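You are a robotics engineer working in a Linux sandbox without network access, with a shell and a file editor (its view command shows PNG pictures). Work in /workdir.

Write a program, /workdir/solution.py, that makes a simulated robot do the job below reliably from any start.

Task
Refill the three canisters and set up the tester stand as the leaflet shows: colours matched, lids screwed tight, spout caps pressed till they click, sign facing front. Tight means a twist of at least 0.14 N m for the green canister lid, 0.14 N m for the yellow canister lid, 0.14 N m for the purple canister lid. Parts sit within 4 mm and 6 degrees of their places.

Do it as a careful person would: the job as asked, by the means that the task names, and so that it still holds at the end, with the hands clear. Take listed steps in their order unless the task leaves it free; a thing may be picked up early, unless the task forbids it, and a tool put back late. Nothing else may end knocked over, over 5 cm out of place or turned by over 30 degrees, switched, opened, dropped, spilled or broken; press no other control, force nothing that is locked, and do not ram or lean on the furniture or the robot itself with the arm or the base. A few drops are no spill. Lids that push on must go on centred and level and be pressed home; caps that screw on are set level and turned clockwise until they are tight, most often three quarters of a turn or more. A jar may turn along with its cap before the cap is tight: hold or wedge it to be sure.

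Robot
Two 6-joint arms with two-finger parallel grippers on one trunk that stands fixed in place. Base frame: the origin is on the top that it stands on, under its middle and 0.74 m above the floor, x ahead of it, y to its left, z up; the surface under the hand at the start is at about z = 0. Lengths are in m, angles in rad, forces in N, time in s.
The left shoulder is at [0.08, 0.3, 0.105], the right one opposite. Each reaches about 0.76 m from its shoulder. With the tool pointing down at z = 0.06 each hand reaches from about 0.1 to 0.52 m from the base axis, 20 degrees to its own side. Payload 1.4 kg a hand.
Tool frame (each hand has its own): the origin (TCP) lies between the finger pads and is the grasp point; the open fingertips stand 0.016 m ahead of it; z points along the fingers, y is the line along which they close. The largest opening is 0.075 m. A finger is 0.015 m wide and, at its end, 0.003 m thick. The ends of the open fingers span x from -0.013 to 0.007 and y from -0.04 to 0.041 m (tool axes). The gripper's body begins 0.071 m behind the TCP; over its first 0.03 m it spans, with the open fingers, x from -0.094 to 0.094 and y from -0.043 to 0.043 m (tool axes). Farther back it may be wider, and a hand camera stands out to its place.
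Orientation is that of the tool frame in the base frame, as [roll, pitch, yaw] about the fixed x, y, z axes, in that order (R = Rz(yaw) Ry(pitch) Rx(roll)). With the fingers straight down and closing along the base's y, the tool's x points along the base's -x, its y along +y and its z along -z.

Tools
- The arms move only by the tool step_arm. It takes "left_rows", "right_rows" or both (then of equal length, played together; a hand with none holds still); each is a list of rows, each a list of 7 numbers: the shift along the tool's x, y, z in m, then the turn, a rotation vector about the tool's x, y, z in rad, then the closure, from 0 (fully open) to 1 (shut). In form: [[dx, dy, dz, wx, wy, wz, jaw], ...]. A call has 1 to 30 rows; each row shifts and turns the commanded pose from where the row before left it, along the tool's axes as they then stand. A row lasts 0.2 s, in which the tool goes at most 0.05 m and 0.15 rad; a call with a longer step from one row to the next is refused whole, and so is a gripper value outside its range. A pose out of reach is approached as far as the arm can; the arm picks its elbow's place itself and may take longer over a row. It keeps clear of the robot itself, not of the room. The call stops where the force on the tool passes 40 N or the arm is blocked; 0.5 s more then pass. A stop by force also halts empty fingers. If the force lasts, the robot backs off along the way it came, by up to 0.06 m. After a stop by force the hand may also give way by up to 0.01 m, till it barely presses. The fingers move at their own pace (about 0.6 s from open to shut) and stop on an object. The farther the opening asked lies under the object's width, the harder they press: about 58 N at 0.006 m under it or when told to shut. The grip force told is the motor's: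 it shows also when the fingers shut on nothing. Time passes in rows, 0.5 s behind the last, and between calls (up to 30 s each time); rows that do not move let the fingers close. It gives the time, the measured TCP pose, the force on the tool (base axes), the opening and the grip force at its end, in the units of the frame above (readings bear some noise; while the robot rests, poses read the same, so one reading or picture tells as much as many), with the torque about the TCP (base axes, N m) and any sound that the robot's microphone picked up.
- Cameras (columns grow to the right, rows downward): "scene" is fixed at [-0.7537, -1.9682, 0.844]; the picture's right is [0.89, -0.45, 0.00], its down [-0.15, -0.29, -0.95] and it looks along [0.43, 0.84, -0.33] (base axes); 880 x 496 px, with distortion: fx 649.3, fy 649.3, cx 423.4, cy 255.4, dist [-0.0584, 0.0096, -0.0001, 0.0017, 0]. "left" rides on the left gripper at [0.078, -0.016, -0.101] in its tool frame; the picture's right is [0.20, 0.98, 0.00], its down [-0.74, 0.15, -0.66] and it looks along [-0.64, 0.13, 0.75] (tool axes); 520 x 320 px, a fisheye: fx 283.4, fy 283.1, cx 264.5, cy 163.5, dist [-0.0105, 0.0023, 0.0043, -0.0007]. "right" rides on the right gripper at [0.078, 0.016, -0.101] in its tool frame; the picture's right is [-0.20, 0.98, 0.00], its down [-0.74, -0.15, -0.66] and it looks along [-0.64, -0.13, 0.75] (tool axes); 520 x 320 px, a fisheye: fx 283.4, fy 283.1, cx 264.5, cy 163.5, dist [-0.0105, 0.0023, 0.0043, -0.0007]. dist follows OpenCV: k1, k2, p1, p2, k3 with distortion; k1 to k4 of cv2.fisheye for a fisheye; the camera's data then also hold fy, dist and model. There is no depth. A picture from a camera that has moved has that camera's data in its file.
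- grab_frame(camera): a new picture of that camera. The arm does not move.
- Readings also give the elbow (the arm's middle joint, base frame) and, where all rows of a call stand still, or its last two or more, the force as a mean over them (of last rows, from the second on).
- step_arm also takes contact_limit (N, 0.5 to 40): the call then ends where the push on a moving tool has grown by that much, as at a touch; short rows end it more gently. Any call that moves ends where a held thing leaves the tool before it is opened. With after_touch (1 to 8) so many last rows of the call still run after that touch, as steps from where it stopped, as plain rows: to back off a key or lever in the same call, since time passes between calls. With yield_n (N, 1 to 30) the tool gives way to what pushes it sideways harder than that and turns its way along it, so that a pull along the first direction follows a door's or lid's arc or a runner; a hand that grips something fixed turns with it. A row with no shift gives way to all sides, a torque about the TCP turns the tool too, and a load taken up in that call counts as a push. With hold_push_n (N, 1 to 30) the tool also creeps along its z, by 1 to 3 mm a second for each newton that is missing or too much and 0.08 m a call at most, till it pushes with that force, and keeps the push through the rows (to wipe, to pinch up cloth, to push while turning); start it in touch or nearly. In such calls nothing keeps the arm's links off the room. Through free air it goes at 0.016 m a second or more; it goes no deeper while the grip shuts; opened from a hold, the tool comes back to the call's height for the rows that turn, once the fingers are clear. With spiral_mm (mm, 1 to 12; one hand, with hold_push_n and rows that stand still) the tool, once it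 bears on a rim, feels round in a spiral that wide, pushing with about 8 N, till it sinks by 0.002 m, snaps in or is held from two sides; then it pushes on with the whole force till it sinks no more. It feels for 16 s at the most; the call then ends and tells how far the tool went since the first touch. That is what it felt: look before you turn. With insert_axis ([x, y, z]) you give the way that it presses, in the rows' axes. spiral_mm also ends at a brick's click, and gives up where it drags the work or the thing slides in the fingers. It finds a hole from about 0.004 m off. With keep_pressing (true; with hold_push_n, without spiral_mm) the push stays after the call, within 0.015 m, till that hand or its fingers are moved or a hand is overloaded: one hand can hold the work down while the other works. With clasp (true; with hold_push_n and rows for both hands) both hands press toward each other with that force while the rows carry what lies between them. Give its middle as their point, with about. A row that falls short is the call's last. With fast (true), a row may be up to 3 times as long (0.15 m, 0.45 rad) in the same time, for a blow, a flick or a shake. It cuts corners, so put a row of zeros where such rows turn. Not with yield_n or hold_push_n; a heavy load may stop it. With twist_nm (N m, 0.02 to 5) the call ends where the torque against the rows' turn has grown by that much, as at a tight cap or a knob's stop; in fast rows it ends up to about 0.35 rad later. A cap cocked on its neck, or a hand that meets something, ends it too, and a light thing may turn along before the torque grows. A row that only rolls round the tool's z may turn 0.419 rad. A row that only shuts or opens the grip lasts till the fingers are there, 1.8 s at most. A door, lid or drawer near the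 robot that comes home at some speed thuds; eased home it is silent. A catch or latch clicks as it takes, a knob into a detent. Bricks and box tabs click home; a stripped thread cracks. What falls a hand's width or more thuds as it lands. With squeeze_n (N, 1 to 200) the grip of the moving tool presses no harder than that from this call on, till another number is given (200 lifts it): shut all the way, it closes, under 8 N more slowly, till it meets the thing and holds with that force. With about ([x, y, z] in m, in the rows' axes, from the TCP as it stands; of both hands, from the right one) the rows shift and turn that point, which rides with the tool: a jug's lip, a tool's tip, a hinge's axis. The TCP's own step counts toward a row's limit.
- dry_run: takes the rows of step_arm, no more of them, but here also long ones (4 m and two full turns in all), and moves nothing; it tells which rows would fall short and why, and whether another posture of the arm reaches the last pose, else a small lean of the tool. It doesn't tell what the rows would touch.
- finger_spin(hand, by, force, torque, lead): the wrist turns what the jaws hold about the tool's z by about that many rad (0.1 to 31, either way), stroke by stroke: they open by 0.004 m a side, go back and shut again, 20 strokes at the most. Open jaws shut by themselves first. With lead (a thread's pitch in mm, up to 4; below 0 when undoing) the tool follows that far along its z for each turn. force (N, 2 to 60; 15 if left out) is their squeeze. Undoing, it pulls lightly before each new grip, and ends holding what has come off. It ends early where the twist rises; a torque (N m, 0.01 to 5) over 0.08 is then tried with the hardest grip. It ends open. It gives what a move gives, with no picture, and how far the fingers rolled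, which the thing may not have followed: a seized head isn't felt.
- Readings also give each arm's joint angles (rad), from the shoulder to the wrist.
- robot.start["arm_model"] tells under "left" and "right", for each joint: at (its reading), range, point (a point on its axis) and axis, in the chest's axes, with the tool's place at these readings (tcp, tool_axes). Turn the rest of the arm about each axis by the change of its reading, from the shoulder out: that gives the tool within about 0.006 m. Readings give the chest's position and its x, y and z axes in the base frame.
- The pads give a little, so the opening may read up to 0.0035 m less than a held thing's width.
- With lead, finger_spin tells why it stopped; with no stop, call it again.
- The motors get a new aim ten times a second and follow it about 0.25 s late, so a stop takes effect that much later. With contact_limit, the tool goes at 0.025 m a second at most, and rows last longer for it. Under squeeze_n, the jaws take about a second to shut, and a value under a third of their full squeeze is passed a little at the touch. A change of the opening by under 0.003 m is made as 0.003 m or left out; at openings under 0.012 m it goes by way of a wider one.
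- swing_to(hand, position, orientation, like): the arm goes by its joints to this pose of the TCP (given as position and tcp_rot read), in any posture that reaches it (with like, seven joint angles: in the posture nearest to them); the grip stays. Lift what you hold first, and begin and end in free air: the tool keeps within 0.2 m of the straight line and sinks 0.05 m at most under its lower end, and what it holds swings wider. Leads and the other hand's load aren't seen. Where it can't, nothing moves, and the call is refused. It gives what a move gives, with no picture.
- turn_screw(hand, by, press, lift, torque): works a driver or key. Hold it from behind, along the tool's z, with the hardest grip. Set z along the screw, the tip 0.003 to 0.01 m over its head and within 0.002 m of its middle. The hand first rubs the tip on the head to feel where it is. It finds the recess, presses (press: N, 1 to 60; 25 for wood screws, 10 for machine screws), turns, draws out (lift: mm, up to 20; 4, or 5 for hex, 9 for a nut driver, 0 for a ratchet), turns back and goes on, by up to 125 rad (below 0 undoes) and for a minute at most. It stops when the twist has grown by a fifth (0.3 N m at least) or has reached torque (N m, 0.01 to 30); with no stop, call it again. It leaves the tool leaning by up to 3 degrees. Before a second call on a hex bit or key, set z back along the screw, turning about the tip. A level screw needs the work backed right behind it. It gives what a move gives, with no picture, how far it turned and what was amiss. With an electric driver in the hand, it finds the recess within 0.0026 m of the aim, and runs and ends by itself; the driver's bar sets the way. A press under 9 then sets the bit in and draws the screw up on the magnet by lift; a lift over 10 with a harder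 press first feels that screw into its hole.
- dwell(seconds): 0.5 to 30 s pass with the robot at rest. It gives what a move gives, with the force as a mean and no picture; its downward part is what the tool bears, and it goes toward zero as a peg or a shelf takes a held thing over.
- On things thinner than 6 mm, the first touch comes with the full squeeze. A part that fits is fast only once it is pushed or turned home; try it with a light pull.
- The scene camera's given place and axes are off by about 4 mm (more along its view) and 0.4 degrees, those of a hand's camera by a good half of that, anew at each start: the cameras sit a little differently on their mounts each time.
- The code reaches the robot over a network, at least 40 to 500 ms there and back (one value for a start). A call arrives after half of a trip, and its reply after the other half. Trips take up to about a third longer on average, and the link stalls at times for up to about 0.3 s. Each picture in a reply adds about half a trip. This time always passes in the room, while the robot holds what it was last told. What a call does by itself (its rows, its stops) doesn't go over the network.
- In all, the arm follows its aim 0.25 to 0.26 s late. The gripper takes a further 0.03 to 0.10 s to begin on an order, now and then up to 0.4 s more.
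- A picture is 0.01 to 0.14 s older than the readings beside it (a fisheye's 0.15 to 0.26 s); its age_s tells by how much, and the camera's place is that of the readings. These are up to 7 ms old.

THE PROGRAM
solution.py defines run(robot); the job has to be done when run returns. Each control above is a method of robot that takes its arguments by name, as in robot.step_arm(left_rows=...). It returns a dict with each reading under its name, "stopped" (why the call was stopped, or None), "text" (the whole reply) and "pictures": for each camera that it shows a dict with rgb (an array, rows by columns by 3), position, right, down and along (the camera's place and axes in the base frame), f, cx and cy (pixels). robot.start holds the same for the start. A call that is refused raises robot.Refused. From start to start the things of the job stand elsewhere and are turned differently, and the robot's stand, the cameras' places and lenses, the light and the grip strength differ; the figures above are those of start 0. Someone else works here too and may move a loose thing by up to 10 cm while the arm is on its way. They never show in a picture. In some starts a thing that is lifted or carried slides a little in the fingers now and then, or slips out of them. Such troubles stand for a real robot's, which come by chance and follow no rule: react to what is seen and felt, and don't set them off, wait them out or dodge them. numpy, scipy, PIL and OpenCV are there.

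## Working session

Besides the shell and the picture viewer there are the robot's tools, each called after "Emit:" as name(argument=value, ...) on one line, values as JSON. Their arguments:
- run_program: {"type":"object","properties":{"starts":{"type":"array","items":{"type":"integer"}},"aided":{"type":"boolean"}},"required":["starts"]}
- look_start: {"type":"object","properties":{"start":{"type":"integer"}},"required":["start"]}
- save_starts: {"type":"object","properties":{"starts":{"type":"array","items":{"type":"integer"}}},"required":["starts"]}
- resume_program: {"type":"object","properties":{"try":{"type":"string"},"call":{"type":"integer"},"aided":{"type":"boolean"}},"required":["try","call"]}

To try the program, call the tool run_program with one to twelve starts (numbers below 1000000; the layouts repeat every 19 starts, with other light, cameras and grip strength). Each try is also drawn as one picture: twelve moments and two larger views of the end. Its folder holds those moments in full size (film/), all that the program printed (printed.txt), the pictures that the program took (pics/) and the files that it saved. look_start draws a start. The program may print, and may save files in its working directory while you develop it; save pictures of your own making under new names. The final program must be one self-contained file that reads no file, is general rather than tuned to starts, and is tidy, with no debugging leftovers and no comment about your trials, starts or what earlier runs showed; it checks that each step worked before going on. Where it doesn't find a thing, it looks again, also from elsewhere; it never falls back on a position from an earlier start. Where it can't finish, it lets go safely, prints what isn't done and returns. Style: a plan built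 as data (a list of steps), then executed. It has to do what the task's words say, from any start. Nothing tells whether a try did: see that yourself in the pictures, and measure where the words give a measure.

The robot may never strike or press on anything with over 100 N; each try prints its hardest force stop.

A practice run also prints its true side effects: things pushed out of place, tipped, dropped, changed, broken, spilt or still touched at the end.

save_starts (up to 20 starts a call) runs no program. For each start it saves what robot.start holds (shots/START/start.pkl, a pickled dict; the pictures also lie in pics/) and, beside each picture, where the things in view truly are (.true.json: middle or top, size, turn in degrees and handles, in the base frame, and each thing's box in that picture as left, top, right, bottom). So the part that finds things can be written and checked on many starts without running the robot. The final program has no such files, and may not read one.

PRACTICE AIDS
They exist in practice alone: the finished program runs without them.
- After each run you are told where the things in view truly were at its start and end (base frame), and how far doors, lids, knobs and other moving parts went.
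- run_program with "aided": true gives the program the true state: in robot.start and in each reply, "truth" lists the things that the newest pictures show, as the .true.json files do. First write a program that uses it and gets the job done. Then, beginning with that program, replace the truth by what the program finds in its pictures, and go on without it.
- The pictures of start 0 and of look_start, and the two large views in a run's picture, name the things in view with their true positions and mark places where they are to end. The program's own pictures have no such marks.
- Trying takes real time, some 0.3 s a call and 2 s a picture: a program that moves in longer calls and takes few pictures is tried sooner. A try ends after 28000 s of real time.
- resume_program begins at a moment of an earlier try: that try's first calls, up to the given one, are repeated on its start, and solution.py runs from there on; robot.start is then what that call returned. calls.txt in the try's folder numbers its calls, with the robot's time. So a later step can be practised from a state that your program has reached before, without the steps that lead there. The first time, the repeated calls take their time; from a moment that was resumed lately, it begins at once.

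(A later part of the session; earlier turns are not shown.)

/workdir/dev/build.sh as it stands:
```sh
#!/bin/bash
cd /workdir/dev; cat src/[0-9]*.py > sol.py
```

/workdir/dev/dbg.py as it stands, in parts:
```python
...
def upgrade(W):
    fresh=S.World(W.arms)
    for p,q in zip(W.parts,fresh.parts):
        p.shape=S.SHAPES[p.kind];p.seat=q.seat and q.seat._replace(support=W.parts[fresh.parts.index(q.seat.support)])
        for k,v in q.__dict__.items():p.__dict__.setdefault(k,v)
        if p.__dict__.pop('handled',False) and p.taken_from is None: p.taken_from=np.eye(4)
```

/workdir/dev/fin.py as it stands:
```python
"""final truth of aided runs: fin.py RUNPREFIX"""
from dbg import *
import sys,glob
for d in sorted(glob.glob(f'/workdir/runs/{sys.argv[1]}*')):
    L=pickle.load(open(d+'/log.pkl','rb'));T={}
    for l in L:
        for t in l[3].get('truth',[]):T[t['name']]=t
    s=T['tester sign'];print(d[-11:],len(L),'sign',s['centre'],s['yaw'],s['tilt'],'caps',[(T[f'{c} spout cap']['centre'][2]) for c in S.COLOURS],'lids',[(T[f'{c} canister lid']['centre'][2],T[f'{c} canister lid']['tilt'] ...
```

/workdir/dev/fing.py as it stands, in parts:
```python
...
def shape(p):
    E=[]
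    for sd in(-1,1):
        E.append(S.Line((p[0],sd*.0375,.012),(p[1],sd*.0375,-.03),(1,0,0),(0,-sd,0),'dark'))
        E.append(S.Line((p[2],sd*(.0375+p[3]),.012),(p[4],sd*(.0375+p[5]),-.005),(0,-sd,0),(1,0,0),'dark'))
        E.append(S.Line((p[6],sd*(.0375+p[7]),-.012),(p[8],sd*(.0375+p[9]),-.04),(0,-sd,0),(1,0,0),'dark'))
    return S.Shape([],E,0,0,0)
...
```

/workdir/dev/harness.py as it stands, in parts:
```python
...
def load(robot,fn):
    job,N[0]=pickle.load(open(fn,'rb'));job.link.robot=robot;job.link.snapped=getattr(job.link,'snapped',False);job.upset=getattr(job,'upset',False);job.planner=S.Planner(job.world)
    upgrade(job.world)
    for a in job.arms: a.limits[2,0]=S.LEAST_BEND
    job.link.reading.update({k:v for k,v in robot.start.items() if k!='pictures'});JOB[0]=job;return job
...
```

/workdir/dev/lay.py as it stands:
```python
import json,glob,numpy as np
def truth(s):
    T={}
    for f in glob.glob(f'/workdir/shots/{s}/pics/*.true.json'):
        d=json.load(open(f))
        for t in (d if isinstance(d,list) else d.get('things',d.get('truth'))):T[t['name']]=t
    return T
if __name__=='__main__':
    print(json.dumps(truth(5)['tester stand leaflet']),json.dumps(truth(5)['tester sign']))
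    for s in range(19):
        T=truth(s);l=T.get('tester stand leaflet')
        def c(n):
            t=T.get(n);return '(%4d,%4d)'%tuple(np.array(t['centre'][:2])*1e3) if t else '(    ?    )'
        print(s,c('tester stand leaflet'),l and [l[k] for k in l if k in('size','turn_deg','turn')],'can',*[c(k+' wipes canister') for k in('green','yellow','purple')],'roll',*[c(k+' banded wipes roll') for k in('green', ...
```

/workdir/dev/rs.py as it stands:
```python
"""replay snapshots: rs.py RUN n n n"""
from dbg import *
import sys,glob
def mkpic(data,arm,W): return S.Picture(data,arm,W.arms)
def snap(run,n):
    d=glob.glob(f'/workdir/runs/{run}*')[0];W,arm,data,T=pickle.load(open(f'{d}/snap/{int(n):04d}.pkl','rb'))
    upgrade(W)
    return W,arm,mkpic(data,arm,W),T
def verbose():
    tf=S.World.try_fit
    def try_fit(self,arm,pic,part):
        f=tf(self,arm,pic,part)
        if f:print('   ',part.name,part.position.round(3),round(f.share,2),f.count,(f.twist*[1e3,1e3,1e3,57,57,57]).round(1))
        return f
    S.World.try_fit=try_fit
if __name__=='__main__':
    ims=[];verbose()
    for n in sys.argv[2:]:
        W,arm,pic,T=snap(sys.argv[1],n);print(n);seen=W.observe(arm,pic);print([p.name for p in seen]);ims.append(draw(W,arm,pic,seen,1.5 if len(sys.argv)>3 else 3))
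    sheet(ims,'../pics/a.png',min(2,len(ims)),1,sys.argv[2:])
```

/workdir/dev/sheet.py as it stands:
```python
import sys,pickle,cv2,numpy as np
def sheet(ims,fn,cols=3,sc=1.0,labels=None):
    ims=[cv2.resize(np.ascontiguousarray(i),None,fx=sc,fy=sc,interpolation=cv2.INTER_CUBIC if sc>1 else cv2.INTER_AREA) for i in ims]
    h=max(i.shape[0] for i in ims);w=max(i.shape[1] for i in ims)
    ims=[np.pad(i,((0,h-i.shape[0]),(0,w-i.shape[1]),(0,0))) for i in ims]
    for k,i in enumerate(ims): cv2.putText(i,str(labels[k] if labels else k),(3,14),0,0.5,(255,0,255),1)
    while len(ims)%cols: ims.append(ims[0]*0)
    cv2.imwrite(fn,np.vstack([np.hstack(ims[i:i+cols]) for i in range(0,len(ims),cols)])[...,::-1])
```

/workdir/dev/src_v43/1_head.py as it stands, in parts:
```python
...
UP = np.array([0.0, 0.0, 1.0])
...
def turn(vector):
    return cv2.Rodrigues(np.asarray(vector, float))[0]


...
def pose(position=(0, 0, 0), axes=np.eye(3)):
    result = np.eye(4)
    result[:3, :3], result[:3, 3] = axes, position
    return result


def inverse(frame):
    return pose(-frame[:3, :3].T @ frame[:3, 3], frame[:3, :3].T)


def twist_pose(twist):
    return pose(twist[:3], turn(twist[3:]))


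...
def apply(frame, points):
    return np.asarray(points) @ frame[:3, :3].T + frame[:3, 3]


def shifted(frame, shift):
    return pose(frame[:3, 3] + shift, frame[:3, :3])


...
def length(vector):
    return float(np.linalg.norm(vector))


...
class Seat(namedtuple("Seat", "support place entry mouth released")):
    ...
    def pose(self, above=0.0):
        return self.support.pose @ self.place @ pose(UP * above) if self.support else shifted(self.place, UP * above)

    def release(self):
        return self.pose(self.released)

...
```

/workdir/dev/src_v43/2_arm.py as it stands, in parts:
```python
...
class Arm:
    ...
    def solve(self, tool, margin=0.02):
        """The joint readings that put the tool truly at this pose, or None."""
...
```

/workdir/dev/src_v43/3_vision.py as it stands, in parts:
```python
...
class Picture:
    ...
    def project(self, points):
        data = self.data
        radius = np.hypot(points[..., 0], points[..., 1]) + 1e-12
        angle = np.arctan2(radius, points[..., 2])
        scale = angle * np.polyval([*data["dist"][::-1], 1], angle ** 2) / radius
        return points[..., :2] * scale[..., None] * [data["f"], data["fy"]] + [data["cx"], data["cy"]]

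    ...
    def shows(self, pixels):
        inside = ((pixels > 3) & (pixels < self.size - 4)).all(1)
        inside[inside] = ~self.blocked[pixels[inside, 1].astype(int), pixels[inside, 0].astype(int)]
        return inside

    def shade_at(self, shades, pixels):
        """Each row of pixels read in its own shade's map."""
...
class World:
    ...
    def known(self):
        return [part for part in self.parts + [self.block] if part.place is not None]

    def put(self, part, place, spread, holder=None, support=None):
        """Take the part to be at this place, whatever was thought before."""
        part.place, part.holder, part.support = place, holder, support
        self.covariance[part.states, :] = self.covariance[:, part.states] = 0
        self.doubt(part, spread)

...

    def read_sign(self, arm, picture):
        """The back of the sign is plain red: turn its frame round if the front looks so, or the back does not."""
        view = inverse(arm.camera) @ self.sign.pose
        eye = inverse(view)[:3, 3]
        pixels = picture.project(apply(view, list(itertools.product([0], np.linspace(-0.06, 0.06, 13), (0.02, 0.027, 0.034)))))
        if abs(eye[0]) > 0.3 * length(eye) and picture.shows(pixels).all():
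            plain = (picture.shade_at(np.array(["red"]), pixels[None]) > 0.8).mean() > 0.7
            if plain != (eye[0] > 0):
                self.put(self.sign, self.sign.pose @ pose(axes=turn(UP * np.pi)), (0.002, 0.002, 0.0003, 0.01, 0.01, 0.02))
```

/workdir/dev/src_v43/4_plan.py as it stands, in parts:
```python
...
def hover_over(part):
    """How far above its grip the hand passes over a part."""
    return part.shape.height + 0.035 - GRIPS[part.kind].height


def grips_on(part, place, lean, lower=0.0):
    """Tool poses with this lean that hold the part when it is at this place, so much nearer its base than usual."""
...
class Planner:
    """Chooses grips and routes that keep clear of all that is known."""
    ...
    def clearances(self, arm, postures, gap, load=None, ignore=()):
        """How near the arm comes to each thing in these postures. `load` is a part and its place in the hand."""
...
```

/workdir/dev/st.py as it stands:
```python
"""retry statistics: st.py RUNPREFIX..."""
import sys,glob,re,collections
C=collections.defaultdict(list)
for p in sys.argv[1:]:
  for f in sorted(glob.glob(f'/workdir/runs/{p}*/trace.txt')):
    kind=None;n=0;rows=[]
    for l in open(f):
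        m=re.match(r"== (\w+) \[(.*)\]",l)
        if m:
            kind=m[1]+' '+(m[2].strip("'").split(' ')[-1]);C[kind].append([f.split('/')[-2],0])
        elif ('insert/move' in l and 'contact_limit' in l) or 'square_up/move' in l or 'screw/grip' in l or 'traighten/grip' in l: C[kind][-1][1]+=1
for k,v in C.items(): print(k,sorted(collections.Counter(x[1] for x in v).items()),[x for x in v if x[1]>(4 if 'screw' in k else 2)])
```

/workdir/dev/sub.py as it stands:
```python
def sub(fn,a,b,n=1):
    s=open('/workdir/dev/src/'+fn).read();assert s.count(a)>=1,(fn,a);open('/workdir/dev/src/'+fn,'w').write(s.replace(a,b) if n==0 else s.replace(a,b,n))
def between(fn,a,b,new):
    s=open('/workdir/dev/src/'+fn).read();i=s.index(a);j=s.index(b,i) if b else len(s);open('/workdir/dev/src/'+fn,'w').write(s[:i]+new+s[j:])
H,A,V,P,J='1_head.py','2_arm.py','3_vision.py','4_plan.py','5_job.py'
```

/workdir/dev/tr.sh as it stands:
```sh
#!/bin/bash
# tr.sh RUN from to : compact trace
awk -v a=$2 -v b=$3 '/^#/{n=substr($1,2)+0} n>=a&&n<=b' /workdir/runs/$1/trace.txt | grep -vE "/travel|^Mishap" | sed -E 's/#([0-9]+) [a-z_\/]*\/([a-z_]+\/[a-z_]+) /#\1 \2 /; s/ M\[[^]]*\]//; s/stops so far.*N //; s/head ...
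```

Emit:
run_program(starts=[40,41,42,43,44,45,46,48], aided=true)

```text
start 40: the program ran to its end; ended at 806 s after 595 calls; force stops 0; side effects: none; picture: runs/043_start40/film.png
truly, at the start (base frame, m): green wipes canister middle [0.405, 0.139, 0.05], turned -92.0 degrees; green banded wipes roll middle [0.181, -0.502, 0.051], turned -131.0 degrees; yellow wipes canister middle [0.497, 0.226, 0.05], turned -33.0 degrees; yellow banded wipes roll middle [0.252, -0.671, 0.051], turned 139.0 degrees; purple wipes canister middle [0.395, 0.044, 0.05], turned -1.0 degrees; purple banded wipes roll middle [0.172, -0.31, 0.051], turned 149.0 degrees; tester sign middle [0.172, -0.197, 0.028], turned -117.0 degrees; green canister lid middle [0.245, 0.254, 0.012], turned -91.0 degrees; green spout cap middle [0.334, -0.385, 0.007], turned -86.0 degrees; yellow canister lid middle [0.145, 0.015, 0.012], turned -110.0 degrees; yellow spout cap middle [0.321, -0.471, 0.007], turned -27.0 degrees; purple canister lid middle [0.3, 0.144, 0.012], turned -124.0 degrees; purple spout cap middle [0.322, -0.584, 0.007], turned -76.0 degrees; tester stand leaflet middle [0.573, -0.142, 0.133], turned -96.0 degrees; slotted block middle [0.172, -0.197, 0.008], turned -117.0 degrees
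truly, at the end (base frame, m): green wipes canister middle [0.337, -0.076, 0.056], turned 26.0 degrees; yellow wipes canister middle [0.336, -0.17, 0.056], turned 58.0 degrees; purple wipes canister middle [0.336, -0.265, 0.056], turned 102.0 degrees; tester sign middle [0.27, -0.17, 0.029], turned -90.0 degrees; green canister lid middle [0.337, -0.076, 0.104], turned 147.0 degrees; green spout cap middle [0.337, -0.076, 0.117], turned -132.0 degrees; yellow canister lid middle [0.336, -0.17, 0.104], turned -160.0 degrees; yellow spout cap middle [0.336, -0.17, 0.117], turned -28.0 degrees; purple canister lid middle [0.336, -0.265, 0.104], turned -156.0 degrees; purple spout cap middle [0.336, -0.265, 0.117], turned -63.0 degrees; slotted block middle [0.171, -0.196, 0.008], turned -117.0 degrees; tester stand leaflet middle [0.573, -0.142, 0.133], turned -96.0 degrees
ok 595 []

start 41: the program ran to its end; ended at 876 s after 539 calls; force stops 0; side effects: none; picture: runs/043_start41/film.png
truly, at the start (base frame, m): green wipes canister middle [0.452, 0.226, 0.05], turned -97.0 degrees; green banded wipes roll middle [0.199, -0.396, 0.051], turned -108.0 degrees; yellow wipes canister middle [0.418, 0.368, 0.05], turned -47.0 degrees; yellow banded wipes roll middle [0.432, -0.244, 0.051], turned -25.0 degrees; purple wipes canister middle [0.399, 0.128, 0.05], turned -7.0 degrees; purple banded wipes roll middle [0.13, -0.084, 0.051], turned 84.0 degrees; tester sign middle [0.207, 0.022, 0.028], turned -82.0 degrees; green canister lid middle [0.198, 0.336, 0.012], turned 50.0 degrees; green spout cap middle [0.236, -0.262, 0.007], turned 9.0 degrees; yellow canister lid middle [0.211, 0.166, 0.012], turned -68.0 degrees; yellow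 spout cap middle [0.362, -0.281, 0.007], turned -58.0 degrees; purple canister lid middle [0.367, 0.27, 0.012], turned -103.0 degrees; purple spout cap middle [0.386, -0.388, 0.007], turned -34.0 degrees; tester stand leaflet middle [0.595, -0.143, 0.133], turned -84.0 degrees; slotted block middle [0.207, 0.022, 0.008], turned -82.0 degrees; black end cap middle [0.315, -0.625, 0.009], turned -98.0 degrees
truly, at the end (base frame, m): green wipes canister middle [0.336, 0.025, 0.056], turned 12.0 degrees; yellow wipes canister middle [0.337, -0.071, 0.056], turned 70.0 degrees; yellow banded wipes roll middle [0.337, -0.07, 0.061], turned -168.0 degrees; purple wipes canister middle [0.337, -0.165, 0.056], turned 57.0 degrees; tester sign middle [0.207, 0.022, 0.028], turned -82.0 degrees; green canister lid middle [0.336, 0.025, 0.104], turned -98.0 degrees; green spout cap middle [0.336, 0.025, 0.117], turned -170.0 degrees; yellow canister lid middle [0.337, -0.071, 0.104], turned 85.0 degrees; yellow spout cap middle [0.337, -0.071, 0.117], turned -118.0 degrees; purple canister lid middle [0.337, -0.165, 0.104], turned 140.0 degrees; purple spout cap middle [0.337, -0.165, 0.117], turned -63.0 degrees; tester stand leaflet middle [0.595, -0.143, 0.133], turned -84.0 degrees; slotted block middle [0.207, 0.022, 0.008], turned -82.0 degrees
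                    ^^^^^^^^^^^^^^^^^^^^^^^^^^^^^^^^^
RuntimeError: step failed
 539 ['272: left arm was stopped at the end of its reach', '532:no way to bring the sign to its place', '537:no way to bring the sign to its place', '538:no way to bring the sign to its place', '539:no way to bring the sign to its place']

start 42: the program ran to its end; ended at 813 s after 570 calls; force stops 0; side effects: none; picture: runs/043_start42/film.png
truly, at the start (base frame, m): green wipes canister middle [0.431, 0.33, 0.05], turned 20.0 degrees; green banded wipes roll middle [0.366, -0.369, 0.051], turned 17.0 degrees; yellow wipes canister middle [0.407, 0.424, 0.05], turned -23.0 degrees; yellow banded wipes roll middle [0.503, -0.402, 0.051], turned 80.0 degrees; purple wipes canister middle [0.449, 0.22, 0.05], turned -74.0 degrees; purple banded wipes roll middle [0.417, -0.138, 0.051], turned 59.0 degrees; tester sign middle [0.178, -0.021, 0.028], turned -72.0 degrees; green canister lid middle [0.184, 0.354, 0.012], turned -94.0 degrees; green spout cap middle [0.18, -0.19, 0.007], turned -112.0 degrees; yellow canister lid middle [0.226, 0.218, 0.012], turned -107.0 degrees; yellow spout cap middle [0.208, -0.296, 0.007], turned -112.0 degrees; purple canister lid middle [0.321, 0.252, 0.012], turned -98.0 degrees; purple spout cap middle [0.389, -0.234, 0.007], turned -126.0 degrees; black end cap middle [0.315, -0.525, 0.009], turned -98.0 degrees; tester stand leaflet middle [0.607, 0.106, 0.133], turned -94.0 degrees; blue label back middle [0.355, -0.625, 0.009], turned -86.0 degrees
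truly, at the end (base frame, m): green wipes canister middle [0.337, 0.126, 0.056], turned 112.0 degrees; yellow wipes canister middle [0.336, 0.03, 0.056], turned 102.0 degrees; purple wipes canister middle [0.336, -0.066, 0.056], turned 4.0 degrees; tester sign middle [0.27, 0.03, 0.029], turned -90.0 degrees; green canister lid middle [0.337, 0.126, 0.104], turned -73.0 degrees; green spout cap middle [0.337, 0.126, 0.117], turned -67.0 degrees; yellow canister lid middle [0.336, 0.03, 0.104], turned 154.0 degrees; yellow spout cap middle [0.336, 0.03, 0.117], turned -34.0 degrees; purple canister lid middle [0.336, -0.066, 0.104], turned 45.0 degrees; purple spout cap middle [0.336, -0.066, 0.117], turned -95.0 degrees; black end cap middle [0.315, -0.525, 0.009], turned -98.0 degrees
ok 570 ['433:the green cap has slipped']

start 43: the program ran to its end; ended at 768 s after 549 calls; force stops 0; side effects: none; picture: runs/043_start43/film.png
truly, at the start (base frame, m): green wipes canister middle [0.415, 0.334, 0.05], turned -91.0 degrees; green banded wipes roll middle [0.168, -0.121, 0.051], turned -60.0 degrees; yellow wipes canister middle [0.414, 0.424, 0.05], turned -52.0 degrees; yellow banded wipes roll middle [0.426, 0.036, 0.051], turned 80.0 degrees; purple wipes canister middle [0.452, 0.18, 0.05], turned -180.0 degrees; purple banded wipes roll middle [0.401, -0.269, 0.051], turned 162.0 degrees; tester sign middle [0.167, 0.059, 0.028], turned -100.0 degrees; green canister lid middle [0.305, 0.476, 0.012], turned -97.0 degrees; green spout cap middle [0.376, -0.166, 0.007], turned -164.0 degrees; yellow canister lid middle [0.207, 0.222, 0.012], turned -72.0 degrees; yellow spout cap middle [0.296, -0.166, 0.007], turned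 -12.0 degrees; purple canister lid middle [0.325, 0.333, 0.012], turned -84.0 degrees; purple spout cap middle [0.332, -0.317, 0.007], turned -108.0 degrees; black end cap middle [0.315, -0.525, 0.009], turned -98.0 degrees; tester stand leaflet middle [0.589, -0.08, 0.133], turned -91.0 degrees; slotted block middle [0.167, 0.059, 0.008], turned -100.0 degrees
truly, at the end (base frame, m): green wipes canister middle [0.335, 0.125, 0.056], turned 17.0 degrees; yellow wipes canister middle [0.336, 0.031, 0.056], turned 70.0 degrees; purple wipes canister middle [0.336, -0.065, 0.056], turned -37.0 degrees; tester sign middle [0.27, 0.03, 0.029], turned -90.0 degrees; green canister lid middle [0.335, 0.125, 0.104], turned -154.0 degrees; green spout cap middle [0.335, 0.125, 0.117], turned 107.0 degrees; yellow canister lid middle [0.336, 0.031, 0.104], turned 64.0 degrees; yellow spout cap middle [0.336, 0.031, 0.117], turned -7.0 degrees; purple canister lid middle [0.336, -0.065, 0.104], turned 57.0 degrees; purple spout cap middle [0.336, -0.065, 0.117], turned -77.0 degrees; black end cap middle [0.315, -0.525, 0.009], turned -98.0 degrees
ok 549 ['177:the green lid is not where it was']

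start 44: the program ran to its end; ended at 977 s after 571 calls; force stops 0; side effects: none; picture: runs/043_start44/film.png
truly, at the start (base frame, m): green wipes canister middle [0.531, 0.343, 0.05], turned -74.0 degrees; green banded wipes roll middle [0.5, -0.331, 0.051], turned 117.0 degrees; yellow wipes canister middle [0.408, 0.517, 0.05], turned 124.0 degrees; yellow banded wipes roll middle [0.344, -0.207, 0.051], turned 96.0 degrees; purple wipes canister middle [0.399, 0.294, 0.05], turned 7.0 degrees; purple banded wipes roll middle [0.145, 0.005, 0.051], turned -149.0 degrees; tester sign middle [0.184, 0.157, 0.028], turned -74.0 degrees; green canister lid middle [0.196, 0.453, 0.012], turned -121.0 degrees; green spout cap middle [0.215, -0.107, 0.007], turned 130.0 degrees; yellow canister lid middle [0.285, 0.288, 0.012], turned -96.0 degrees; yellow spout cap middle [0.352, -0.135, 0.007], turned -176.0 degrees; purple canister lid middle [0.306, 0.412, 0.012], turned -100.0 degrees; purple spout cap middle [0.319, -0.308, 0.007], turned -120.0 degrees; black end cap middle [0.315, -0.475, 0.009], turned -98.0 degrees; slotted block middle [0.184, 0.157, 0.008], turned -74.0 degrees; blue label back middle [0.355, -0.575, 0.009], turned -86.0 degrees
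truly, at the end (base frame, m): green wipes canister middle [0.336, 0.175, 0.056], turned 32.0 degrees; yellow wipes canister middle [0.336, 0.08, 0.056], turned -176.0 degrees; purple wipes canister middle [0.336, -0.016, 0.056], turned 176.0 degrees; tester sign middle [0.27, 0.08, 0.029], turned -90.0 degrees; green canister lid middle [0.336, 0.175, 0.104], turned -74.0 degrees; green spout cap middle [0.336, 0.175, 0.117], turned -51.0 degrees; yellow canister lid middle [0.336, 0.08, 0.104], turned -5.0 degrees; yellow spout cap middle [0.336, 0.08, 0.117], turned 167.0 degrees; purple canister lid middle [0.336, -0.016, 0.104], turned -53.0 degrees; purple spout cap middle [0.336, -0.016, 0.117], turned -179.0 degrees; black end cap middle [0.315, -0.475, 0.009], turned -98.0 degrees; slotted block middle [0.183, 0.156, 0.008], turned -75.0 degrees
ok 571 []

start 45: the program ran to its end; ended at 781 s after 544 calls; force stops 0; side effects: none; picture: runs/043_start45/film.png
truly, at the start (base frame, m): green wipes canister middle [0.41, 0.639, 0.05], turned -96.0 degrees; green banded wipes roll middle [0.096, 0.089, 0.051], turned -128.0 degrees; yellow wipes canister middle [0.404, 0.751, 0.05], turned -71.0 degrees; yellow banded wipes roll middle [0.224, 0.005, 0.051], turned 129.0 degrees; purple wipes canister middle [0.377, 0.539, 0.05], turned -89.0 degrees; purple banded wipes roll middle [0.183, 0.202, 0.051], turned 102.0 degrees; tester sign middle [0.2, 0.429, 0.028], turned -89.0 degrees; green canister lid middle [0.27, 0.738, 0.012], turned -104.0 degrees; green spout cap middle [0.293, 0.141, 0.007], turned -116.0 degrees; yellow canister lid middle [0.285, 0.526, 0.012], turned -83.0 degrees; yellow spout cap middle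 [0.382, 0.125, 0.007], turned -40.0 degrees; purple canister lid middle [0.259, 0.628, 0.012], turned -158.0 degrees; purple spout cap middle [0.173, -0.137, 0.007], turned 13.0 degrees; blue label back middle [0.355, -0.325, 0.009], turned -86.0 degrees; pink label back middle [0.44, -0.325, 0.009], turned -96.0 degrees; black end cap middle [0.315, -0.225, 0.009], turned -98.0 degrees
truly, at the end (base frame, m): green wipes canister middle [0.336, 0.426, 0.056], turned 15.0 degrees; yellow wipes canister middle [0.335, 0.329, 0.056], turned 23.0 degrees; purple wipes canister middle [0.336, 0.236, 0.056], turned 58.0 degrees; tester sign middle [0.268, 0.33, 0.029], turned -90.0 degrees; green canister lid middle [0.336, 0.426, 0.104], turned 122.0 degrees; green spout cap middle [0.336, 0.426, 0.117], turned -116.0 degrees; yellow canister lid middle [0.335, 0.329, 0.104], turned -144.0 degrees; yellow spout cap middle [0.335, 0.329, 0.117], turned 33.0 degrees; purple canister lid middle [0.336, 0.236, 0.104], turned -161.0 degrees; purple spout cap middle [0.336, 0.236, 0.117], turned 43.0 degrees; blue label back middle [0.355, -0.325, 0.009], turned -86.0 degrees; orange label back middle [0.27, -0.325, 0.009], turned -87.0 degrees; black end cap middle [0.315, -0.225, 0.009], turned -98.0 degrees; pink label back middle [0.44, -0.325, 0.009], turned -96.0 degrees; slotted block middle [0.196, 0.429, 0.008], turned -88.0 degrees; tester stand leaflet middle [0.597, 0.406, 0.133], turned -95.0 degrees
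ok 544 []

start 46: the program ran to its end; ended at 892 s after 579 calls; force stops 0; side effects: none; picture: runs/043_start46/film.png
truly, at the start (base frame, m): green wipes canister middle [0.488, 0.295, 0.05], turned -89.0 degrees; green banded wipes roll middle [0.468, -0.355, 0.051], turned -46.0 degrees; yellow wipes canister middle [0.485, 0.416, 0.05], turned 148.0 degrees; yellow banded wipes roll middle [0.373, -0.414, 0.051], turned 120.0 degrees; purple wipes canister middle [0.371, 0.273, 0.05], turned -13.0 degrees; purple banded wipes roll middle [0.284, -0.442, 0.051], turned -86.0 degrees; tester sign middle [0.182, 0.106, 0.028], turned -52.0 degrees; green canister lid middle [0.278, 0.418, 0.012], turned -84.0 degrees; green spout cap middle [0.23, -0.116, 0.007], turned 105.0 degrees; yellow canister lid middle [0.171, 0.235, 0.012], turned -121.0 degrees; yellow spout cap middle [0.132, -0.16, 0.007], turned 72.0 degrees; purple canister lid middle [0.262, 0.29, 0.012], turned -93.0 degrees; purple spout cap middle [0.393, -0.283, 0.007], turned -103.0 degrees; black end cap middle [0.315, -0.525, 0.009], turned -98.0 degrees; slotted block middle [0.182, 0.106, 0.008], turned -52.0 degrees; tester stand leaflet middle [0.585, -0.027, 0.133], turned -102.0 degrees
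truly, at the end (base frame, m): green wipes canister middle [0.337, 0.125, 0.056], turned 63.0 degrees; yellow wipes canister middle [0.335, 0.03, 0.056], turned -114.0 degrees; purple wipes canister middle [0.336, -0.065, 0.056], turned 80.0 degrees; tester sign middle [0.269, 0.03, 0.029], turned -90.0 degrees; green canister lid middle [0.337, 0.125, 0.104], turned 54.0 degrees; green spout cap middle [0.337, 0.125, 0.117], turned 121.0 degrees; yellow canister lid middle [0.335, 0.03, 0.104], turned -119.0 degrees; yellow spout cap middle [0.335, 0.03, 0.117], turned 102.0 degrees; purple canister lid middle [0.336, -0.065, 0.104], turned 103.0 degrees; purple spout cap middle [0.336, -0.065, 0.117], turned -149.0 degrees; black end cap middle [0.315, -0.525, 0.009], turned -98.0 degrees
ok 579 ['72:the yellow canister is not where it was']

start 48: the program ran to its end; ended at 877 s after 529 calls; force stops 0; side effects: none; picture: runs/043_start48/film.png
truly, at the start (base frame, m): green wipes canister middle [0.398, 0.127, 0.05], turned -106.0 degrees; green banded wipes roll middle [0.394, -0.399, 0.051], turned 179.0 degrees; yellow wipes canister middle [0.499, 0.116, 0.05], turned -38.0 degrees; yellow banded wipes roll middle [0.45, -0.071, 0.051], turned -100.0 degrees; purple wipes canister middle [0.453, 0.026, 0.05], turned 2.0 degrees; purple banded wipes roll middle [0.12, -0.473, 0.051], turned -148.0 degrees; tester sign middle [0.18, -0.1, 0.028], turned -93.0 degrees; green canister lid middle [0.153, 0.118, 0.012], turned -120.0 degrees; green spout cap middle [0.227, -0.354, 0.007], turned -56.0 degrees; yellow canister lid middle [0.36, 0.035, 0.012], turned -108.0 degrees; yellow spout cap middle [0.318, -0.45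, 0.007], turned 135.0 degrees; purple canister lid middle [0.298, 0.159, 0.012], turned -68.0 degrees; purple spout cap middle [0.402, -0.555, 0.007], turned -152.0 degrees; tester stand leaflet middle [0.625, -0.153, 0.133], turned -88.0 degrees; slotted block middle [0.18, -0.1, 0.008], turned -93.0 degrees
truly, at the end (base frame, m): green wipes canister middle [0.335, -0.075, 0.056], turned 15.0 degrees; green banded wipes roll middle [0.336, -0.076, 0.061], turned 3.0 degrees; yellow wipes canister middle [0.335, -0.17, 0.056], turned 96.0 degrees; yellow banded wipes roll middle [0.336, -0.171, 0.061], turned 78.0 degrees; purple wipes canister middle [0.335, -0.265, 0.056], turned 139.0 degrees; purple banded wipes roll middle [0.335, -0.267, 0.061], turned 77.0 degrees; tester sign middle [0.27, -0.17, 0.029], turned -90.0 degrees; green canister lid middle [0.335, -0.075, 0.104], turned -131.0 degrees; green spout cap middle [0.335, -0.075, 0.117], turned -86.0 degrees; yellow canister lid middle [0.335, -0.17, 0.104], turned 134.0 degrees; yellow spout cap middle [0.335, -0.17, 0.117], turned 135.0 degrees; purple canister lid middle [0.335, -0.265, 0.104], turned 69.0 degrees; purple spout cap middle [0.335, -0.265, 0.117], turned -56.0 degrees
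ok 529 ['332:the purple lid has slipped']
```

```bash
cd /workdir/dev; cat > t15.py <<'EOF'
from dbg import *
import glob,sys
j=pickle.load(open(sorted(glob.glob(f'/workdir/runs/{sys.argv[1]}/ck*.pkl'))[int(sys.argv[2]) if len(sys.argv)>2 else -1],'rb'))[0];W=j.world;upgrade(W);P=S.Planner(W);p=W.sign
print(p.pose.round(3),W.stand.position)
names=['bench','wall','ahead','pole','own']+[q.name for q in W.known() if q is not p for _ in q.shape.solids]
def info(a,t,h,gap,load=None):
    q=[a.solve(S.shifted(t,S.UP*x),-1) for x in (0,h)]
    if any(x is None for x in q): return 'noIK'
    sl=np.min([np.minimum(x-a.limits[:,0],a.limits[:,1]-x) for x in q],0)
    if sl.min()<-.25: return 'far'
    r=P.clearances(a,q,gap,ignore=[p,*W.arms])
    return f"slack{sl.min():.2f}@{sl.argmin()} "+str({n:round(float(v),3) for n,v in zip(names,r) if v<.004})
for lean in S.LEANS:
  for a in W.arms:
    for k,t in enumerate(S.grips_on(p,p.pose,lean)):
        x=info(a,t,S.hover_over(p),.04);y=info(a,p.seat.release()@S.inverse(p.pose)@t,.06,.017)
        if not {x,y}&{'noIK','far'}: print(round(np.degrees(lean)),a.side,k,x,'>>',y)
EOF
python3 t15.py 043_start41; ./tr.sh 043_start41 262 285 170
```

```text
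[[-0.987  0.159  0.017  0.194]
 [-0.159 -0.987 -0.004  0.02 ]
 [ 0.016 -0.007  1.     0.004]
 [ 0.     0.     0.     1.   ]] [ 0.3256 -0.0691 -0.0001]
-10 right 1 slack0.01@3 {} >> slack-0.20@5 {'yellow lid': 0.004, 'purple lid': -0.006, 'purple canister': -0.002}
-20 right 1 slack-0.21@3 {} >> slack-0.13@5 {'purple lid': -0.002, 'purple canister': -0.006, 'purple roll': -0.001}
#263 look l d4.0/0.70 [ sta glid ylid ycan rsig] seat[-3.9 2.2 21.4] tilt[ 0.2 -0.2] held[-2.1 0.  7. ] true[0.336, -0.066, 0.13] tilt0
#264 steer/move 1 l p[324.7 -69.2 132.2] F[-3. 3. -1.] g60.9/16.5 
#265 steer/move 1 l p[324.5 -70.2 131.8] F[-0. 0. 2.] g60.9/16.9 
#266 look l d0.8/0.17 [ sta glid ylid pcan rsig] seat[ 0.9 -0.5 17.9] tilt[-0.1 -0.3] held[-2.1 -0.  7. ] true[0.335, -0.071, 0.126] tilt0
#267 steer/move 1 l p[325. -70.4 125.2] F[-2. 2. 0.] g60.9/16.6 
#268 insert/move 1 {'contact_limit': 10} l p[324.3 -71.6 117.6] F[ 3. -2. 6.] g60.9/17.3 
#269 look l d0.9/0.11 [ sta pcan rsig] seat[ 2.4 -1.6 3.6] tilt[-0.7 0.1] held[-2.1 -0.  7. ] true[0.334, -0.073, 0.113] tilt9
#270 insert/press 1 l p[323.7 -71. 115.5] F[ 2. -2. 8.] g60.9/16.5 
#271 look l d1.8/0.27 [ sta pcan rsig] seat[ 2.1 -1.6 2.5] tilt[-0.4 0.1] held[-2.1 -0.  7. ] true[0.334, -0.073, 0.112] tilt9
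#272 let_go/set_gap 1 l p[323.3 -72.6 118.8] F[-2. 1. -2.] g75.0/0.0 left hand out of reach, approached as far as the arm can: row 1 (row 1: the arm can't take that pose 
!! TROUBLE the left arm was stopped at the end of its reach
#273 attempt/recover dwell {'seconds': 0.5} l p[323.3 -72.6 118.8] F[-2. 1. -1.] g75.0/0.1 
#273 attempt/recover dwell {'seconds': 0.5} r p[ 312.9 -322.8 401.5] F[-0. 0. 1.] g58.0/0.1 
#274 attempt/recover 1 l p[323.3 -72.6 118.8] F[-2. 0. -0.] g75.0/0.0 
#275 rise/move 2 l p[321.9 -61.5 139.7] F[ 0. -1. -1.] g75.0/0.0 
== screw ['yellow lid'] after call 275 t=448
#278 look r d0.4/0.12 [ sta glid ylid plid rsig] seat[ 1.1 -0.  1.1] tilt[-0.3 0.2] true[0.335, -0.071, 0.109] tilt0
#279 approach/move 2 r p[324.4 -70.7 120.2] F[2. 1. 2.] g75.0/0.1 
#280 steer/move 1 r p[324.4 -72. 111.9] F[2. 1. 1.] g75.0/0.1 
#281 steer/move 1 r p[324.3 -71.9 113.2] F[3. 3. 1.] g75.0/0.0 
#282 look r d0.9/0.20 [ sta glid ylid rsig] seat[0.9 0.1 0.5] tilt[-0.1 0.2] true[0.335, -0.071, 0.109] tilt0
#283 steer/move 1 r p[324.9 -72.7 115.9] F[1. 2. 0.] g75.0/0.0 
#284 screw/press 9 r p[328.7 -69.7 116.6] F[-2. -1. -2.] g75.0/0.1 
#285 look r d1.6/0.40 [ sta glid ylid plid pcan gcap rsig] seat[0.8 0.2 0.2] tilt[0. 0.1] true[0.335, -0.071, 0.109] tilt0
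```

```bash
cd /workdir/dev; cat > t16.py <<'EOF'
from rs import *
import os,itertools
for d in sorted(glob.glob(f'/workdir/runs/{sys.argv[1]}*')):
    out=[];ims=[]
    for f in sorted(glob.glob(d+'/snap/*.pkl')):
        W,arm,data,T=pickle.load(open(f,'rb'));s=W.sign
        if s.place is None or s.holder or s.support: continue
        view=S.inverse(arm.camera)@s.pose;eye=S.inverse(view)[:3,3]
        if abs(eye[0])<.15*S.length(eye) or S.length(eye)>.62: continue
        upgrade(W);pic=mkpic(data,arm,W)
        px=pic.project(S.apply(view,list(itertools.product([0],np.linspace(-.06,.06,13),(.02,.027,.034)))))
        if not pic.shows(px).all(): continue
        fit=W.try_fit(arm,pic,s)
        if not(fit and fit.share>.5): continue
        px=pic.project(S.apply(view@S.twist_pose(fit.twist),list(itertools.product([0],np.linspace(-.06,.06,13),(.02,.027,.034)))))
        red=(pic.shade_at(np.array(['red']),px[None])>.8).mean();front=np.sign(s.pose[0,0])*eye[0]<0
        out.append(f"{f[-8:-4]}{'F' if front else 'B'}{'!' if s.pose[0,0]<0 else ''} {abs(eye[0])/S.length(eye):.2f}/{S.length(eye):.2f}:{red:.2f}")
    print(d[-11:],' | '.join(out))
EOF
python3 t16.py 043_start41; python3 - <<'EOF'
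import lay
print([ (s,lay.truth(s).get('tester sign',{}).get('yaw')) for s in range(19)])
EOF
```

```text
043_start41 0007B 0.27/0.48:1.00 | 0015B 0.30/0.50:1.00 | 0028F 0.20/0.37:0.00 | 0150F 0.46/0.32:0.00 | 0263B 0.29/0.31:0.92 | 0266B 0.29/0.31:0.90 | 0269B 0.30/0.30:0.97 | 0271B 0.30/0.29:1.00 | 0278B 0.25/0.33:0.69 | 0285B 0.56/0.32:0.54 | 0301B! 0.56/0.32:0.54 | 0317B! 0.56/0.32:0.69 | 0334B! 0.26/0.33:0.72
[(0, None), (1, -61.0), (2, -117.0), (3, -82.0), (4, -72.0), (5, -100.0), (6, -74.0), (7, -89.0), (8, -52.0), (9, -101.0), (10, -93.0), (11, -87.0), (12, -119.0), (13, -99.0), (14, -91.0), (15, -86.0), (16, -82.0), (17, -93.0), (18, -98.0)]
```

```bash
cd /workdir/dev; (python3 t16.py 043 > /tmp/a.txt & python3 t16.py 038 > /tmp/b.txt; wait); cat /tmp/a.txt /tmp/b.txt | python3 -c "
import sys,re
for l in sys.stdin:
    v=re.findall(r'(\d{4})([FB])!? ([\d.]+)/([\d.]+):([\d.]+)',l)
    F=[(float(r),a,n) for n,s,a,d,r in v if s=='F'];B=[(float(r),a,n) for n,s,a,d,r in v if s=='B' and float(a)>.3]
    print(l[:11],len(F),'front max',sorted(F)[-2:],'| >.3',sorted(f for f in F if float(f[1])>.3)[-1:],len(B),'back min',sorted(B)[:2])"
```

```text
043_start40 0 front max [] | >.3 [] 12 back min [(1.0, '0.38', '0309'), (1.0, '0.38', '0326')]
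043_start41 2 front max [(0.0, '0.20', '0028'), (0.0, '0.46', '0150')] | >.3 [(0.0, '0.46', '0150')] 3 back min [(0.54, '0.56', '0285'), (0.54, '0.56', '0301')]
043_start42 0 front max [] | >.3 [] 6 back min [(1.0, '0.34', '0425'), (1.0, '0.35', '0368')]
043_start43 0 front max [] | >.3 [] 13 back min [(1.0, '0.31', '0030'), (1.0, '0.33', '0046')]
043_start44 1 front max [(0.0, '0.28', '0038')] | >.3 [] 8 back min [(1.0, '0.31', '0320'), (1.0, '0.31', '0338')]
043_start45 0 front max [] | >.3 [] 6 back min [(1.0, '0.36', '0280'), (1.0, '0.36', '0339')]
043_start46 1 front max [(0.0, '0.46', '0038')] | >.3 [(0.0, '0.46', '0038')] 0 back min []
043_start48 0 front max [] | >.3 [] 3 back min [(1.0, '0.52', '0208'), (1.0, '0.52', '0225')]
038_start29 0 front max [] | >.3 [] 28 back min [(1.0, '0.32', '0503'), (1.0, '0.33', '0506')]
038_start31 4 front max [(0.26, '0.24', '0261'), (0.26, '0.25', '0154')] | >.3 [(0.0, '0.44', '0121')] 3 back min [(1.0, '0.43', '0174'), (1.0, '0.43', '0281')]
038_start32 0 front max [] | >.3 [] 1 back min [(1.0, '0.31', '0020')]
038_start33 3 front max [(0.0, '0.31', '0128'), (0.0, '0.33', '0137')] | >.3 [(0.0, '0.33', '0137')] 18 back min [(1.0, '0.40', '0328'), (1.0, '0.41', '0343')]
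038_start34 4 front max [(0.0, '0.34', '0217'), (0.0, '0.39', '0214')] | >.3 [(0.0, '0.39', '0214')] 15 back min [(1.0, '0.48', '0530'), (1.0, '0.49', '0341')]
038_start35 0 front max [] | >.3 [] 10 back min [(0.87, '0.62', '0380'), (0.9, '0.62', '0395')]
038_start36 2 front max [(0.0, '0.15', '0113'), (0.0, '0.17', '0110')] | >.3 [] 2 back min [(1.0, '0.53', '0384'), (1.0, '0.54', '0440')]
038_start37 0 front max [] | >.3 [] 0 back min []
```

```bash
cd /workdir/dev; cat > e5.py <<'EOF'
from sub import *
between(V,'''    def read_sign(self''',None,'''    def read_sign(self, arm, picture):
        """Only the back of the sign is plain red: turn its frame round if what is taken for its front looks so."""
        view = inverse(arm.camera) @ self.sign.pose
        eye = inverse(view)[:3, 3]
        pixels = picture.project(apply(view, list(itertools.product([0], np.linspace(-0.06, 0.06, 13), (0.02, 0.027, 0.034)))))
        if eye[0] < -0.3 * length(eye) and picture.shows(pixels).all():
            if (picture.shade_at(np.array(["red"]), pixels[None]) > 0.8).mean() > 0.8:
                self.put(self.sign, self.sign.pose @ pose(axes=turn(UP * np.pi)), (0.002, 0.002, 0.0003, 0.01, 0.01, 0.02))


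''')
EOF
python3 e5.py; ./build.sh; python3 st.py 043 041 038; python3 fin.py 043; for s in 42 48 43 46; do grep -B4 -A12 TROUBLE ../runs/043_start$s/trace.txt | grep -v travel| cut -c1-170; echo; done
```

```text
survey  [(0, 18)] []
place canister [(1, 53), (2, 1)] []
place roll [(0, 2), (1, 44), (2, 4)] []
place lid [(0, 1), (1, 31), (2, 13), (3, 2)] [['038_start36', 3], ['038_start37', 3]]
screw lid [(3, 43), (4, 3)] []
place cap [(1, 37), (2, 5), (3, 1), (16, 1)] [['038_start33', 16], ['038_start36', 3]]
press cap [(0, 43)] []
place sign [(0, 1), (1, 13)] []
straighten sign [(0, 8), (1, 4), (2, 1)] []
stand_back  [(0, 13)] []
043_start40 595 sign [0.27, -0.17, 0.029] -90.0 0 caps [0.117, 0.117, 0.117] lids [(0.104, 0), (0.104, 0), (0.104, 0)] rolls [0.061, 0.061, 0.061]
043_start41 539 sign [0.207, 0.022, 0.028] -82.0 0 caps [0.117, 0.117, 0.117] lids [(0.104, 0), (0.104, 0), (0.104, 0)] rolls [0.061, 0.061, 0.061]
043_start42 570 sign [0.27, 0.03, 0.029] -90.0 1 caps [0.117, 0.117, 0.117] lids [(0.104, 0), (0.104, 0), (0.104, 0)] rolls [0.061, 0.061, 0.061]
043_start43 549 sign [0.27, 0.03, 0.029] -90.0 1 caps [0.117, 0.117, 0.117] lids [(0.104, 0), (0.104, 0), (0.104, 0)] rolls [0.061, 0.061, 0.061]
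043_start44 571 sign [0.27, 0.08, 0.029] -90.0 1 caps [0.117, 0.117, 0.117] lids [(0.104, 0), (0.104, 0), (0.104, 0)] rolls [0.061, 0.061, 0.061]
043_start45 544 sign [0.268, 0.33, 0.029] -90.0 6 caps [0.117, 0.117, 0.117] lids [(0.104, 0), (0.104, 0), (0.104, 0)] rolls [0.061, 0.061, 0.061]
043_start46 579 sign [0.269, 0.03, 0.029] -90.0 1 caps [0.117, 0.117, 0.117] lids [(0.104, 0), (0.104, 0), (0.104, 0)] rolls [0.061, 0.061, 0.061]
043_start48 529 sign [0.27, -0.17, 0.029] -90.0 0 caps [0.117, 0.117, 0.117] lids [(0.104, 0), (0.104, 0), (0.104, 0)] rolls [0.061, 0.061, 0.061]
#430 ke/approach/steer/move 1 l p[ 182.7 -183.6  18.5] F[ 3. -5. 5.] M[-0.01, -0.09, 0.01] g54.1/0.0 
#431 look l d1.3/0.24 [gcap ycap] true[0.18, -0.19, 0.007] tilt0
#432 lace/take/grip/set_gap 1 {'squeeze_n': 14} l p[ 181.7 -183.4  16.9] F[ 1. -0. 1.] M[0.05, -0.04, -0.02] g32.3/12.4 
#433 t/place/take/rise/move 1 l p[ 182.5 -183.  54.3] F[-3. 7. -2.] M[-0.06, -0.07, 0.0] g32.7/0.1 
!! TROUBLE the green cap has slipped
Mishap: the green cap has slipped
#434 xecute/attempt/recover dwell {'seconds': 0.5} l p[ 181.4 -183.  54.3] F[-2. 5. -1.] M[0.02, -0.04, 0.03] g32.3/12.9 
#434 xecute/attempt/recover dwell {'seconds': 0.5} r p[ 322.3 -315.  402.8] F[1. 0. 1.] M[0.0, 0.0, 0.01] g74.9/0.0 
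#435 xecute/attempt/recover 1 l p[ 181.7 -183.3  55. ] F[-2. 5. -1.] M[-0.04, 0.01, -0.01] g32.3/13.0 
#436 empt/recover/rise/move 2 l p[ 182.9 -183.4 102. ] F[ 3. -7. 1.] M[0.05, 0.03, 0.04] g32.3/12.2 
#438 look l d2.2/0.44 [ sta glid gcap rsig] seat[ 2.8 -1.6 25.3] tilt[-1.5 -0. ] held[-1.5 -0.  6.1] true[0.338, 0.123, 0.142] tilt2
#439 down/insert/steer/move 1 l p[332.6 133.9 138.9] F[ 2. -2. 1.] M[-0.02, 0.04, 0.02] g32.3/12.5 
#440 down/insert/steer/move 1 l p[334.6 135.2 137.6] F[ 0. -1. 1.] M[0.03, 0.02, 0.01] g32.3/12.7 
#441 look l d1.0/0.23 [ sta glid gcap] seat[-2. -0.3 11.1] tilt[0.7 0.3] held[-1.4 -0.  6.1] true[0.335, 0.126, 0.129] tilt1
#442 down/insert/steer/move 1 l p[335.8 133.6 136.2] F[ 0. -1. 1.] M[-0.01, 0.05, -0.03] g32.3/13.1 
#443 e/put_down/insert/move 1 {'contact_limit': 10} l p[335.9 133.9 126.4] F[ 3. -2. 4.] M[0.07, 0.06, 0.05] g32.3/12.7 

#329 ke/approach/steer/move 1 r p[301.2 158.9 16.8] F[-0. 2. 3.] M[-0.05, 0.06, -0.01] g75.0/0.0 
#330 look r d0.4/0.06 [plid] true[0.298, 0.159, 0.012] tilt0
#331 lace/take/grip/set_gap 1 {'squeeze_n': 20} r p[302.7 158.9 16.3] F[-1. -1. 1.] M[-0.01, 0.04, -0.02] g60.8/19.1 
#332 t/place/take/rise/move 2 r p[302.7 157.2 59.9] F[-2. -7. -2.] M[0.0, -0.02, 0.02] g61.6/0.1 
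!! TROUBLE the purple lid has slipped
Mishap: the purple lid has slipped
#333 xecute/attempt/recover dwell {'seconds': 0.5} l p[317.9 325.9 408.1] F[ 0. 0. -0.] M[0.0, -0.01, 0.0] g66.9/0.1 
#333 xecute/attempt/recover dwell {'seconds': 0.5} r p[302.7 157.2 59.9] F[-2. -6. -0.] M[0.04, -0.05, 0.01] g60.8/18.8 
#334 xecute/attempt/recover 1 r p[301.7 157.5 60.9] F[-1. -4. -1.] M[0.03, 0.02, 0.01] g60.8/18.7 
#335 empt/recover/rise/move 2 r p[300.3 155.8 105.1] F[2. 4. 0.] M[0.0, 0.03, 0.01] g60.8/18.7 
#338 look r d1.5/0.23 [ sta plid ycap rsig] seat[ 2.4 1. 26.8] tilt[-1.6 0.7] held[-1.4 -0.1 7. ] true[0.338, -0.263, 0.136] tilt2
#339 down/insert/steer/move 1 r p[ 337.4 -264.2 129.4] F[-1. 0. 2.] M[-0.03, 0.05, 0.02] g60.8/18.9 
#340 down/insert/steer/move 1 r p[ 339.3 -264.8 127.8] F[0. 1. 0.] M[0.01, 0.04, 0.02] g60.8/18.4 
#341 look r d0.8/0.11 [ sta plid ycap rsig] seat[-1.  0.8 13.1] tilt[ 0.6 -0.1] held[-1.5 -0.2 7.1] true[0.335, -0.263, 0.123] tilt1
#342 down/insert/steer/move 1 r p[ 339.7 -265.3 126.1] F[ 4. -1. 2.] M[-0.02, 0.05, 0.01] g60.8/18.5 

#174 look l d1.2/0.31 [plid glid] true[0.325, 0.528, 0.012] tilt0
#175 ace/take/approach/move 2 l p[298.3 483.7 20.4] F[0. 0. 1.] M[-0.01, 0.04, 0.08] g75.0/0.1 
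#176 ke/approach/steer/move 1 l p[297.5 483.5 15.9] F[-0. -2. 1.] M[0.03, 0.02, 0.01] g75.0/0.0 
#177 look l d0.5/0.05 [plid glid] true[0.331, 0.541, 0.012] tilt0
!! TROUBLE the green lid is not where it was
Mishap: the green lid is not where it was
#178 xecute/attempt/recover dwell {'seconds': 0.5} l p[297.4 483.1 16.1] F[-1. -1. 1.] M[0.07, 0.03, 0.04] g75.0/0.1 
#178 xecute/attempt/recover dwell {'seconds': 0.5} r p[330.2 -65.5 189. ] F[-2. -2. -2.] M[0.0, -0.03, 0.07] g58.2/0.0 
#179 xecute/attempt/recover 1 l p[297.8 482.5 16.7] F[0. 0. 1.] M[-0.04, 0.06, 0.02] g75.0/0.0 
#180 empt/recover/rise/move 2 l p[296.7 481.4 70.1] F[1. 1. 0.] M[0.04, -0.04, 0.01] g75.0/0.0 
#182 look l d1.3/0.20 [glid plid] true[0.331, 0.541, 0.012] tilt0
#183 ace/take/approach/move 2 l p[321.7 540.6 21. ] F[1. 0. 1.] M[-0.01, 0.03, 0.02] g75.0/0.0 
#184 ke/approach/steer/move 1 l p[322.3 540.4 16.5] F[1. 1. 2.] M[-0.18, 0.06, 0.02] g75.0/0.0 
#185 look l d0.6/0.09 [glid plid] true[0.331, 0.541, 0.012] tilt0
#186 lace/take/grip/set_gap 1 {'squeeze_n': 20} l p[321.6 540.3 16.4] F[4. 1. 2.] M[-0.04, 0.02, 0.05] g61.0/15.9 
#187 t/place/take/rise/move 2 l p[317.3 537.8 52.8] F[ 1. 0. -1.] M[0.05, -0.03, 0.03] g61.0/15.9 

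#70 look l d0.7/0.08 [ sta gcan pcan grol gcap pcap] seat[-1.2 0.5 1. ] tilt[0.3 0.1] true[0.336, 0.125, 0.056] tilt0
== place ['yellow canister'] after call 70 t=132
#72 look l d0.7/0.14 [ycan] true[0.547, 0.435, 0.05] tilt0
!! TROUBLE the yellow canister is not where it was
Mishap: the yellow canister is not where it was
#73 xecute/attempt/recover dwell {'seconds': 0.5} l p[482.5 415.9 146. ] F[-4. -1. -2.] M[-0.01, 0.01, 0.05] g74.8/0.0 
#73 xecute/attempt/recover dwell {'seconds': 0.5} r p[ 324.5 -319.9 390.9] F[ 0. 0. -1.] M[-0.01, 0.03, 0.02] g75.0/0.1 
#74 xecute/attempt/recover 1 l p[482.8 415.3 146.9] F[ 0. 0. -0.] M[-0.01, 0.02, 0.03] g74.8/0.0 
#75 empt/recover/rise/move 2 l p[485.5 415.7 202. ] F[4. 2. 2.] M[-0.03, 0.02, -0.02] g74.8/0.0 
#77 look l d1.7/0.06 [ycan] true[0.547, 0.435, 0.05] tilt0
#78 ace/take/approach/move 2 l p[547.1 438.8 69.7] F[8. 2. 2.] M[0.01, 0.09, 0.01] g74.8/0.1 
#79 ke/approach/steer/move 1 l p[542. 437.1 81.4] F[ 2. -0. 0.] M[0.04, 0.03, -0.03] g74.8/0.0 
#80 look l d2.0/0.30 [ycan] true[0.547, 0.435, 0.05] tilt0
#81 ke/approach/steer/move 1 l p[540.7 438.3 82.7] F[-3. -2. -0.] M[0.02, 0.04, -0.03] g74.8/0.0 
#82 ke/approach/steer/move 1 l p[544.4 437.8 85.4] F[-2. -1. -0.] M[-0.02, 0.03, -0.03] g74.8/0.2 
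```

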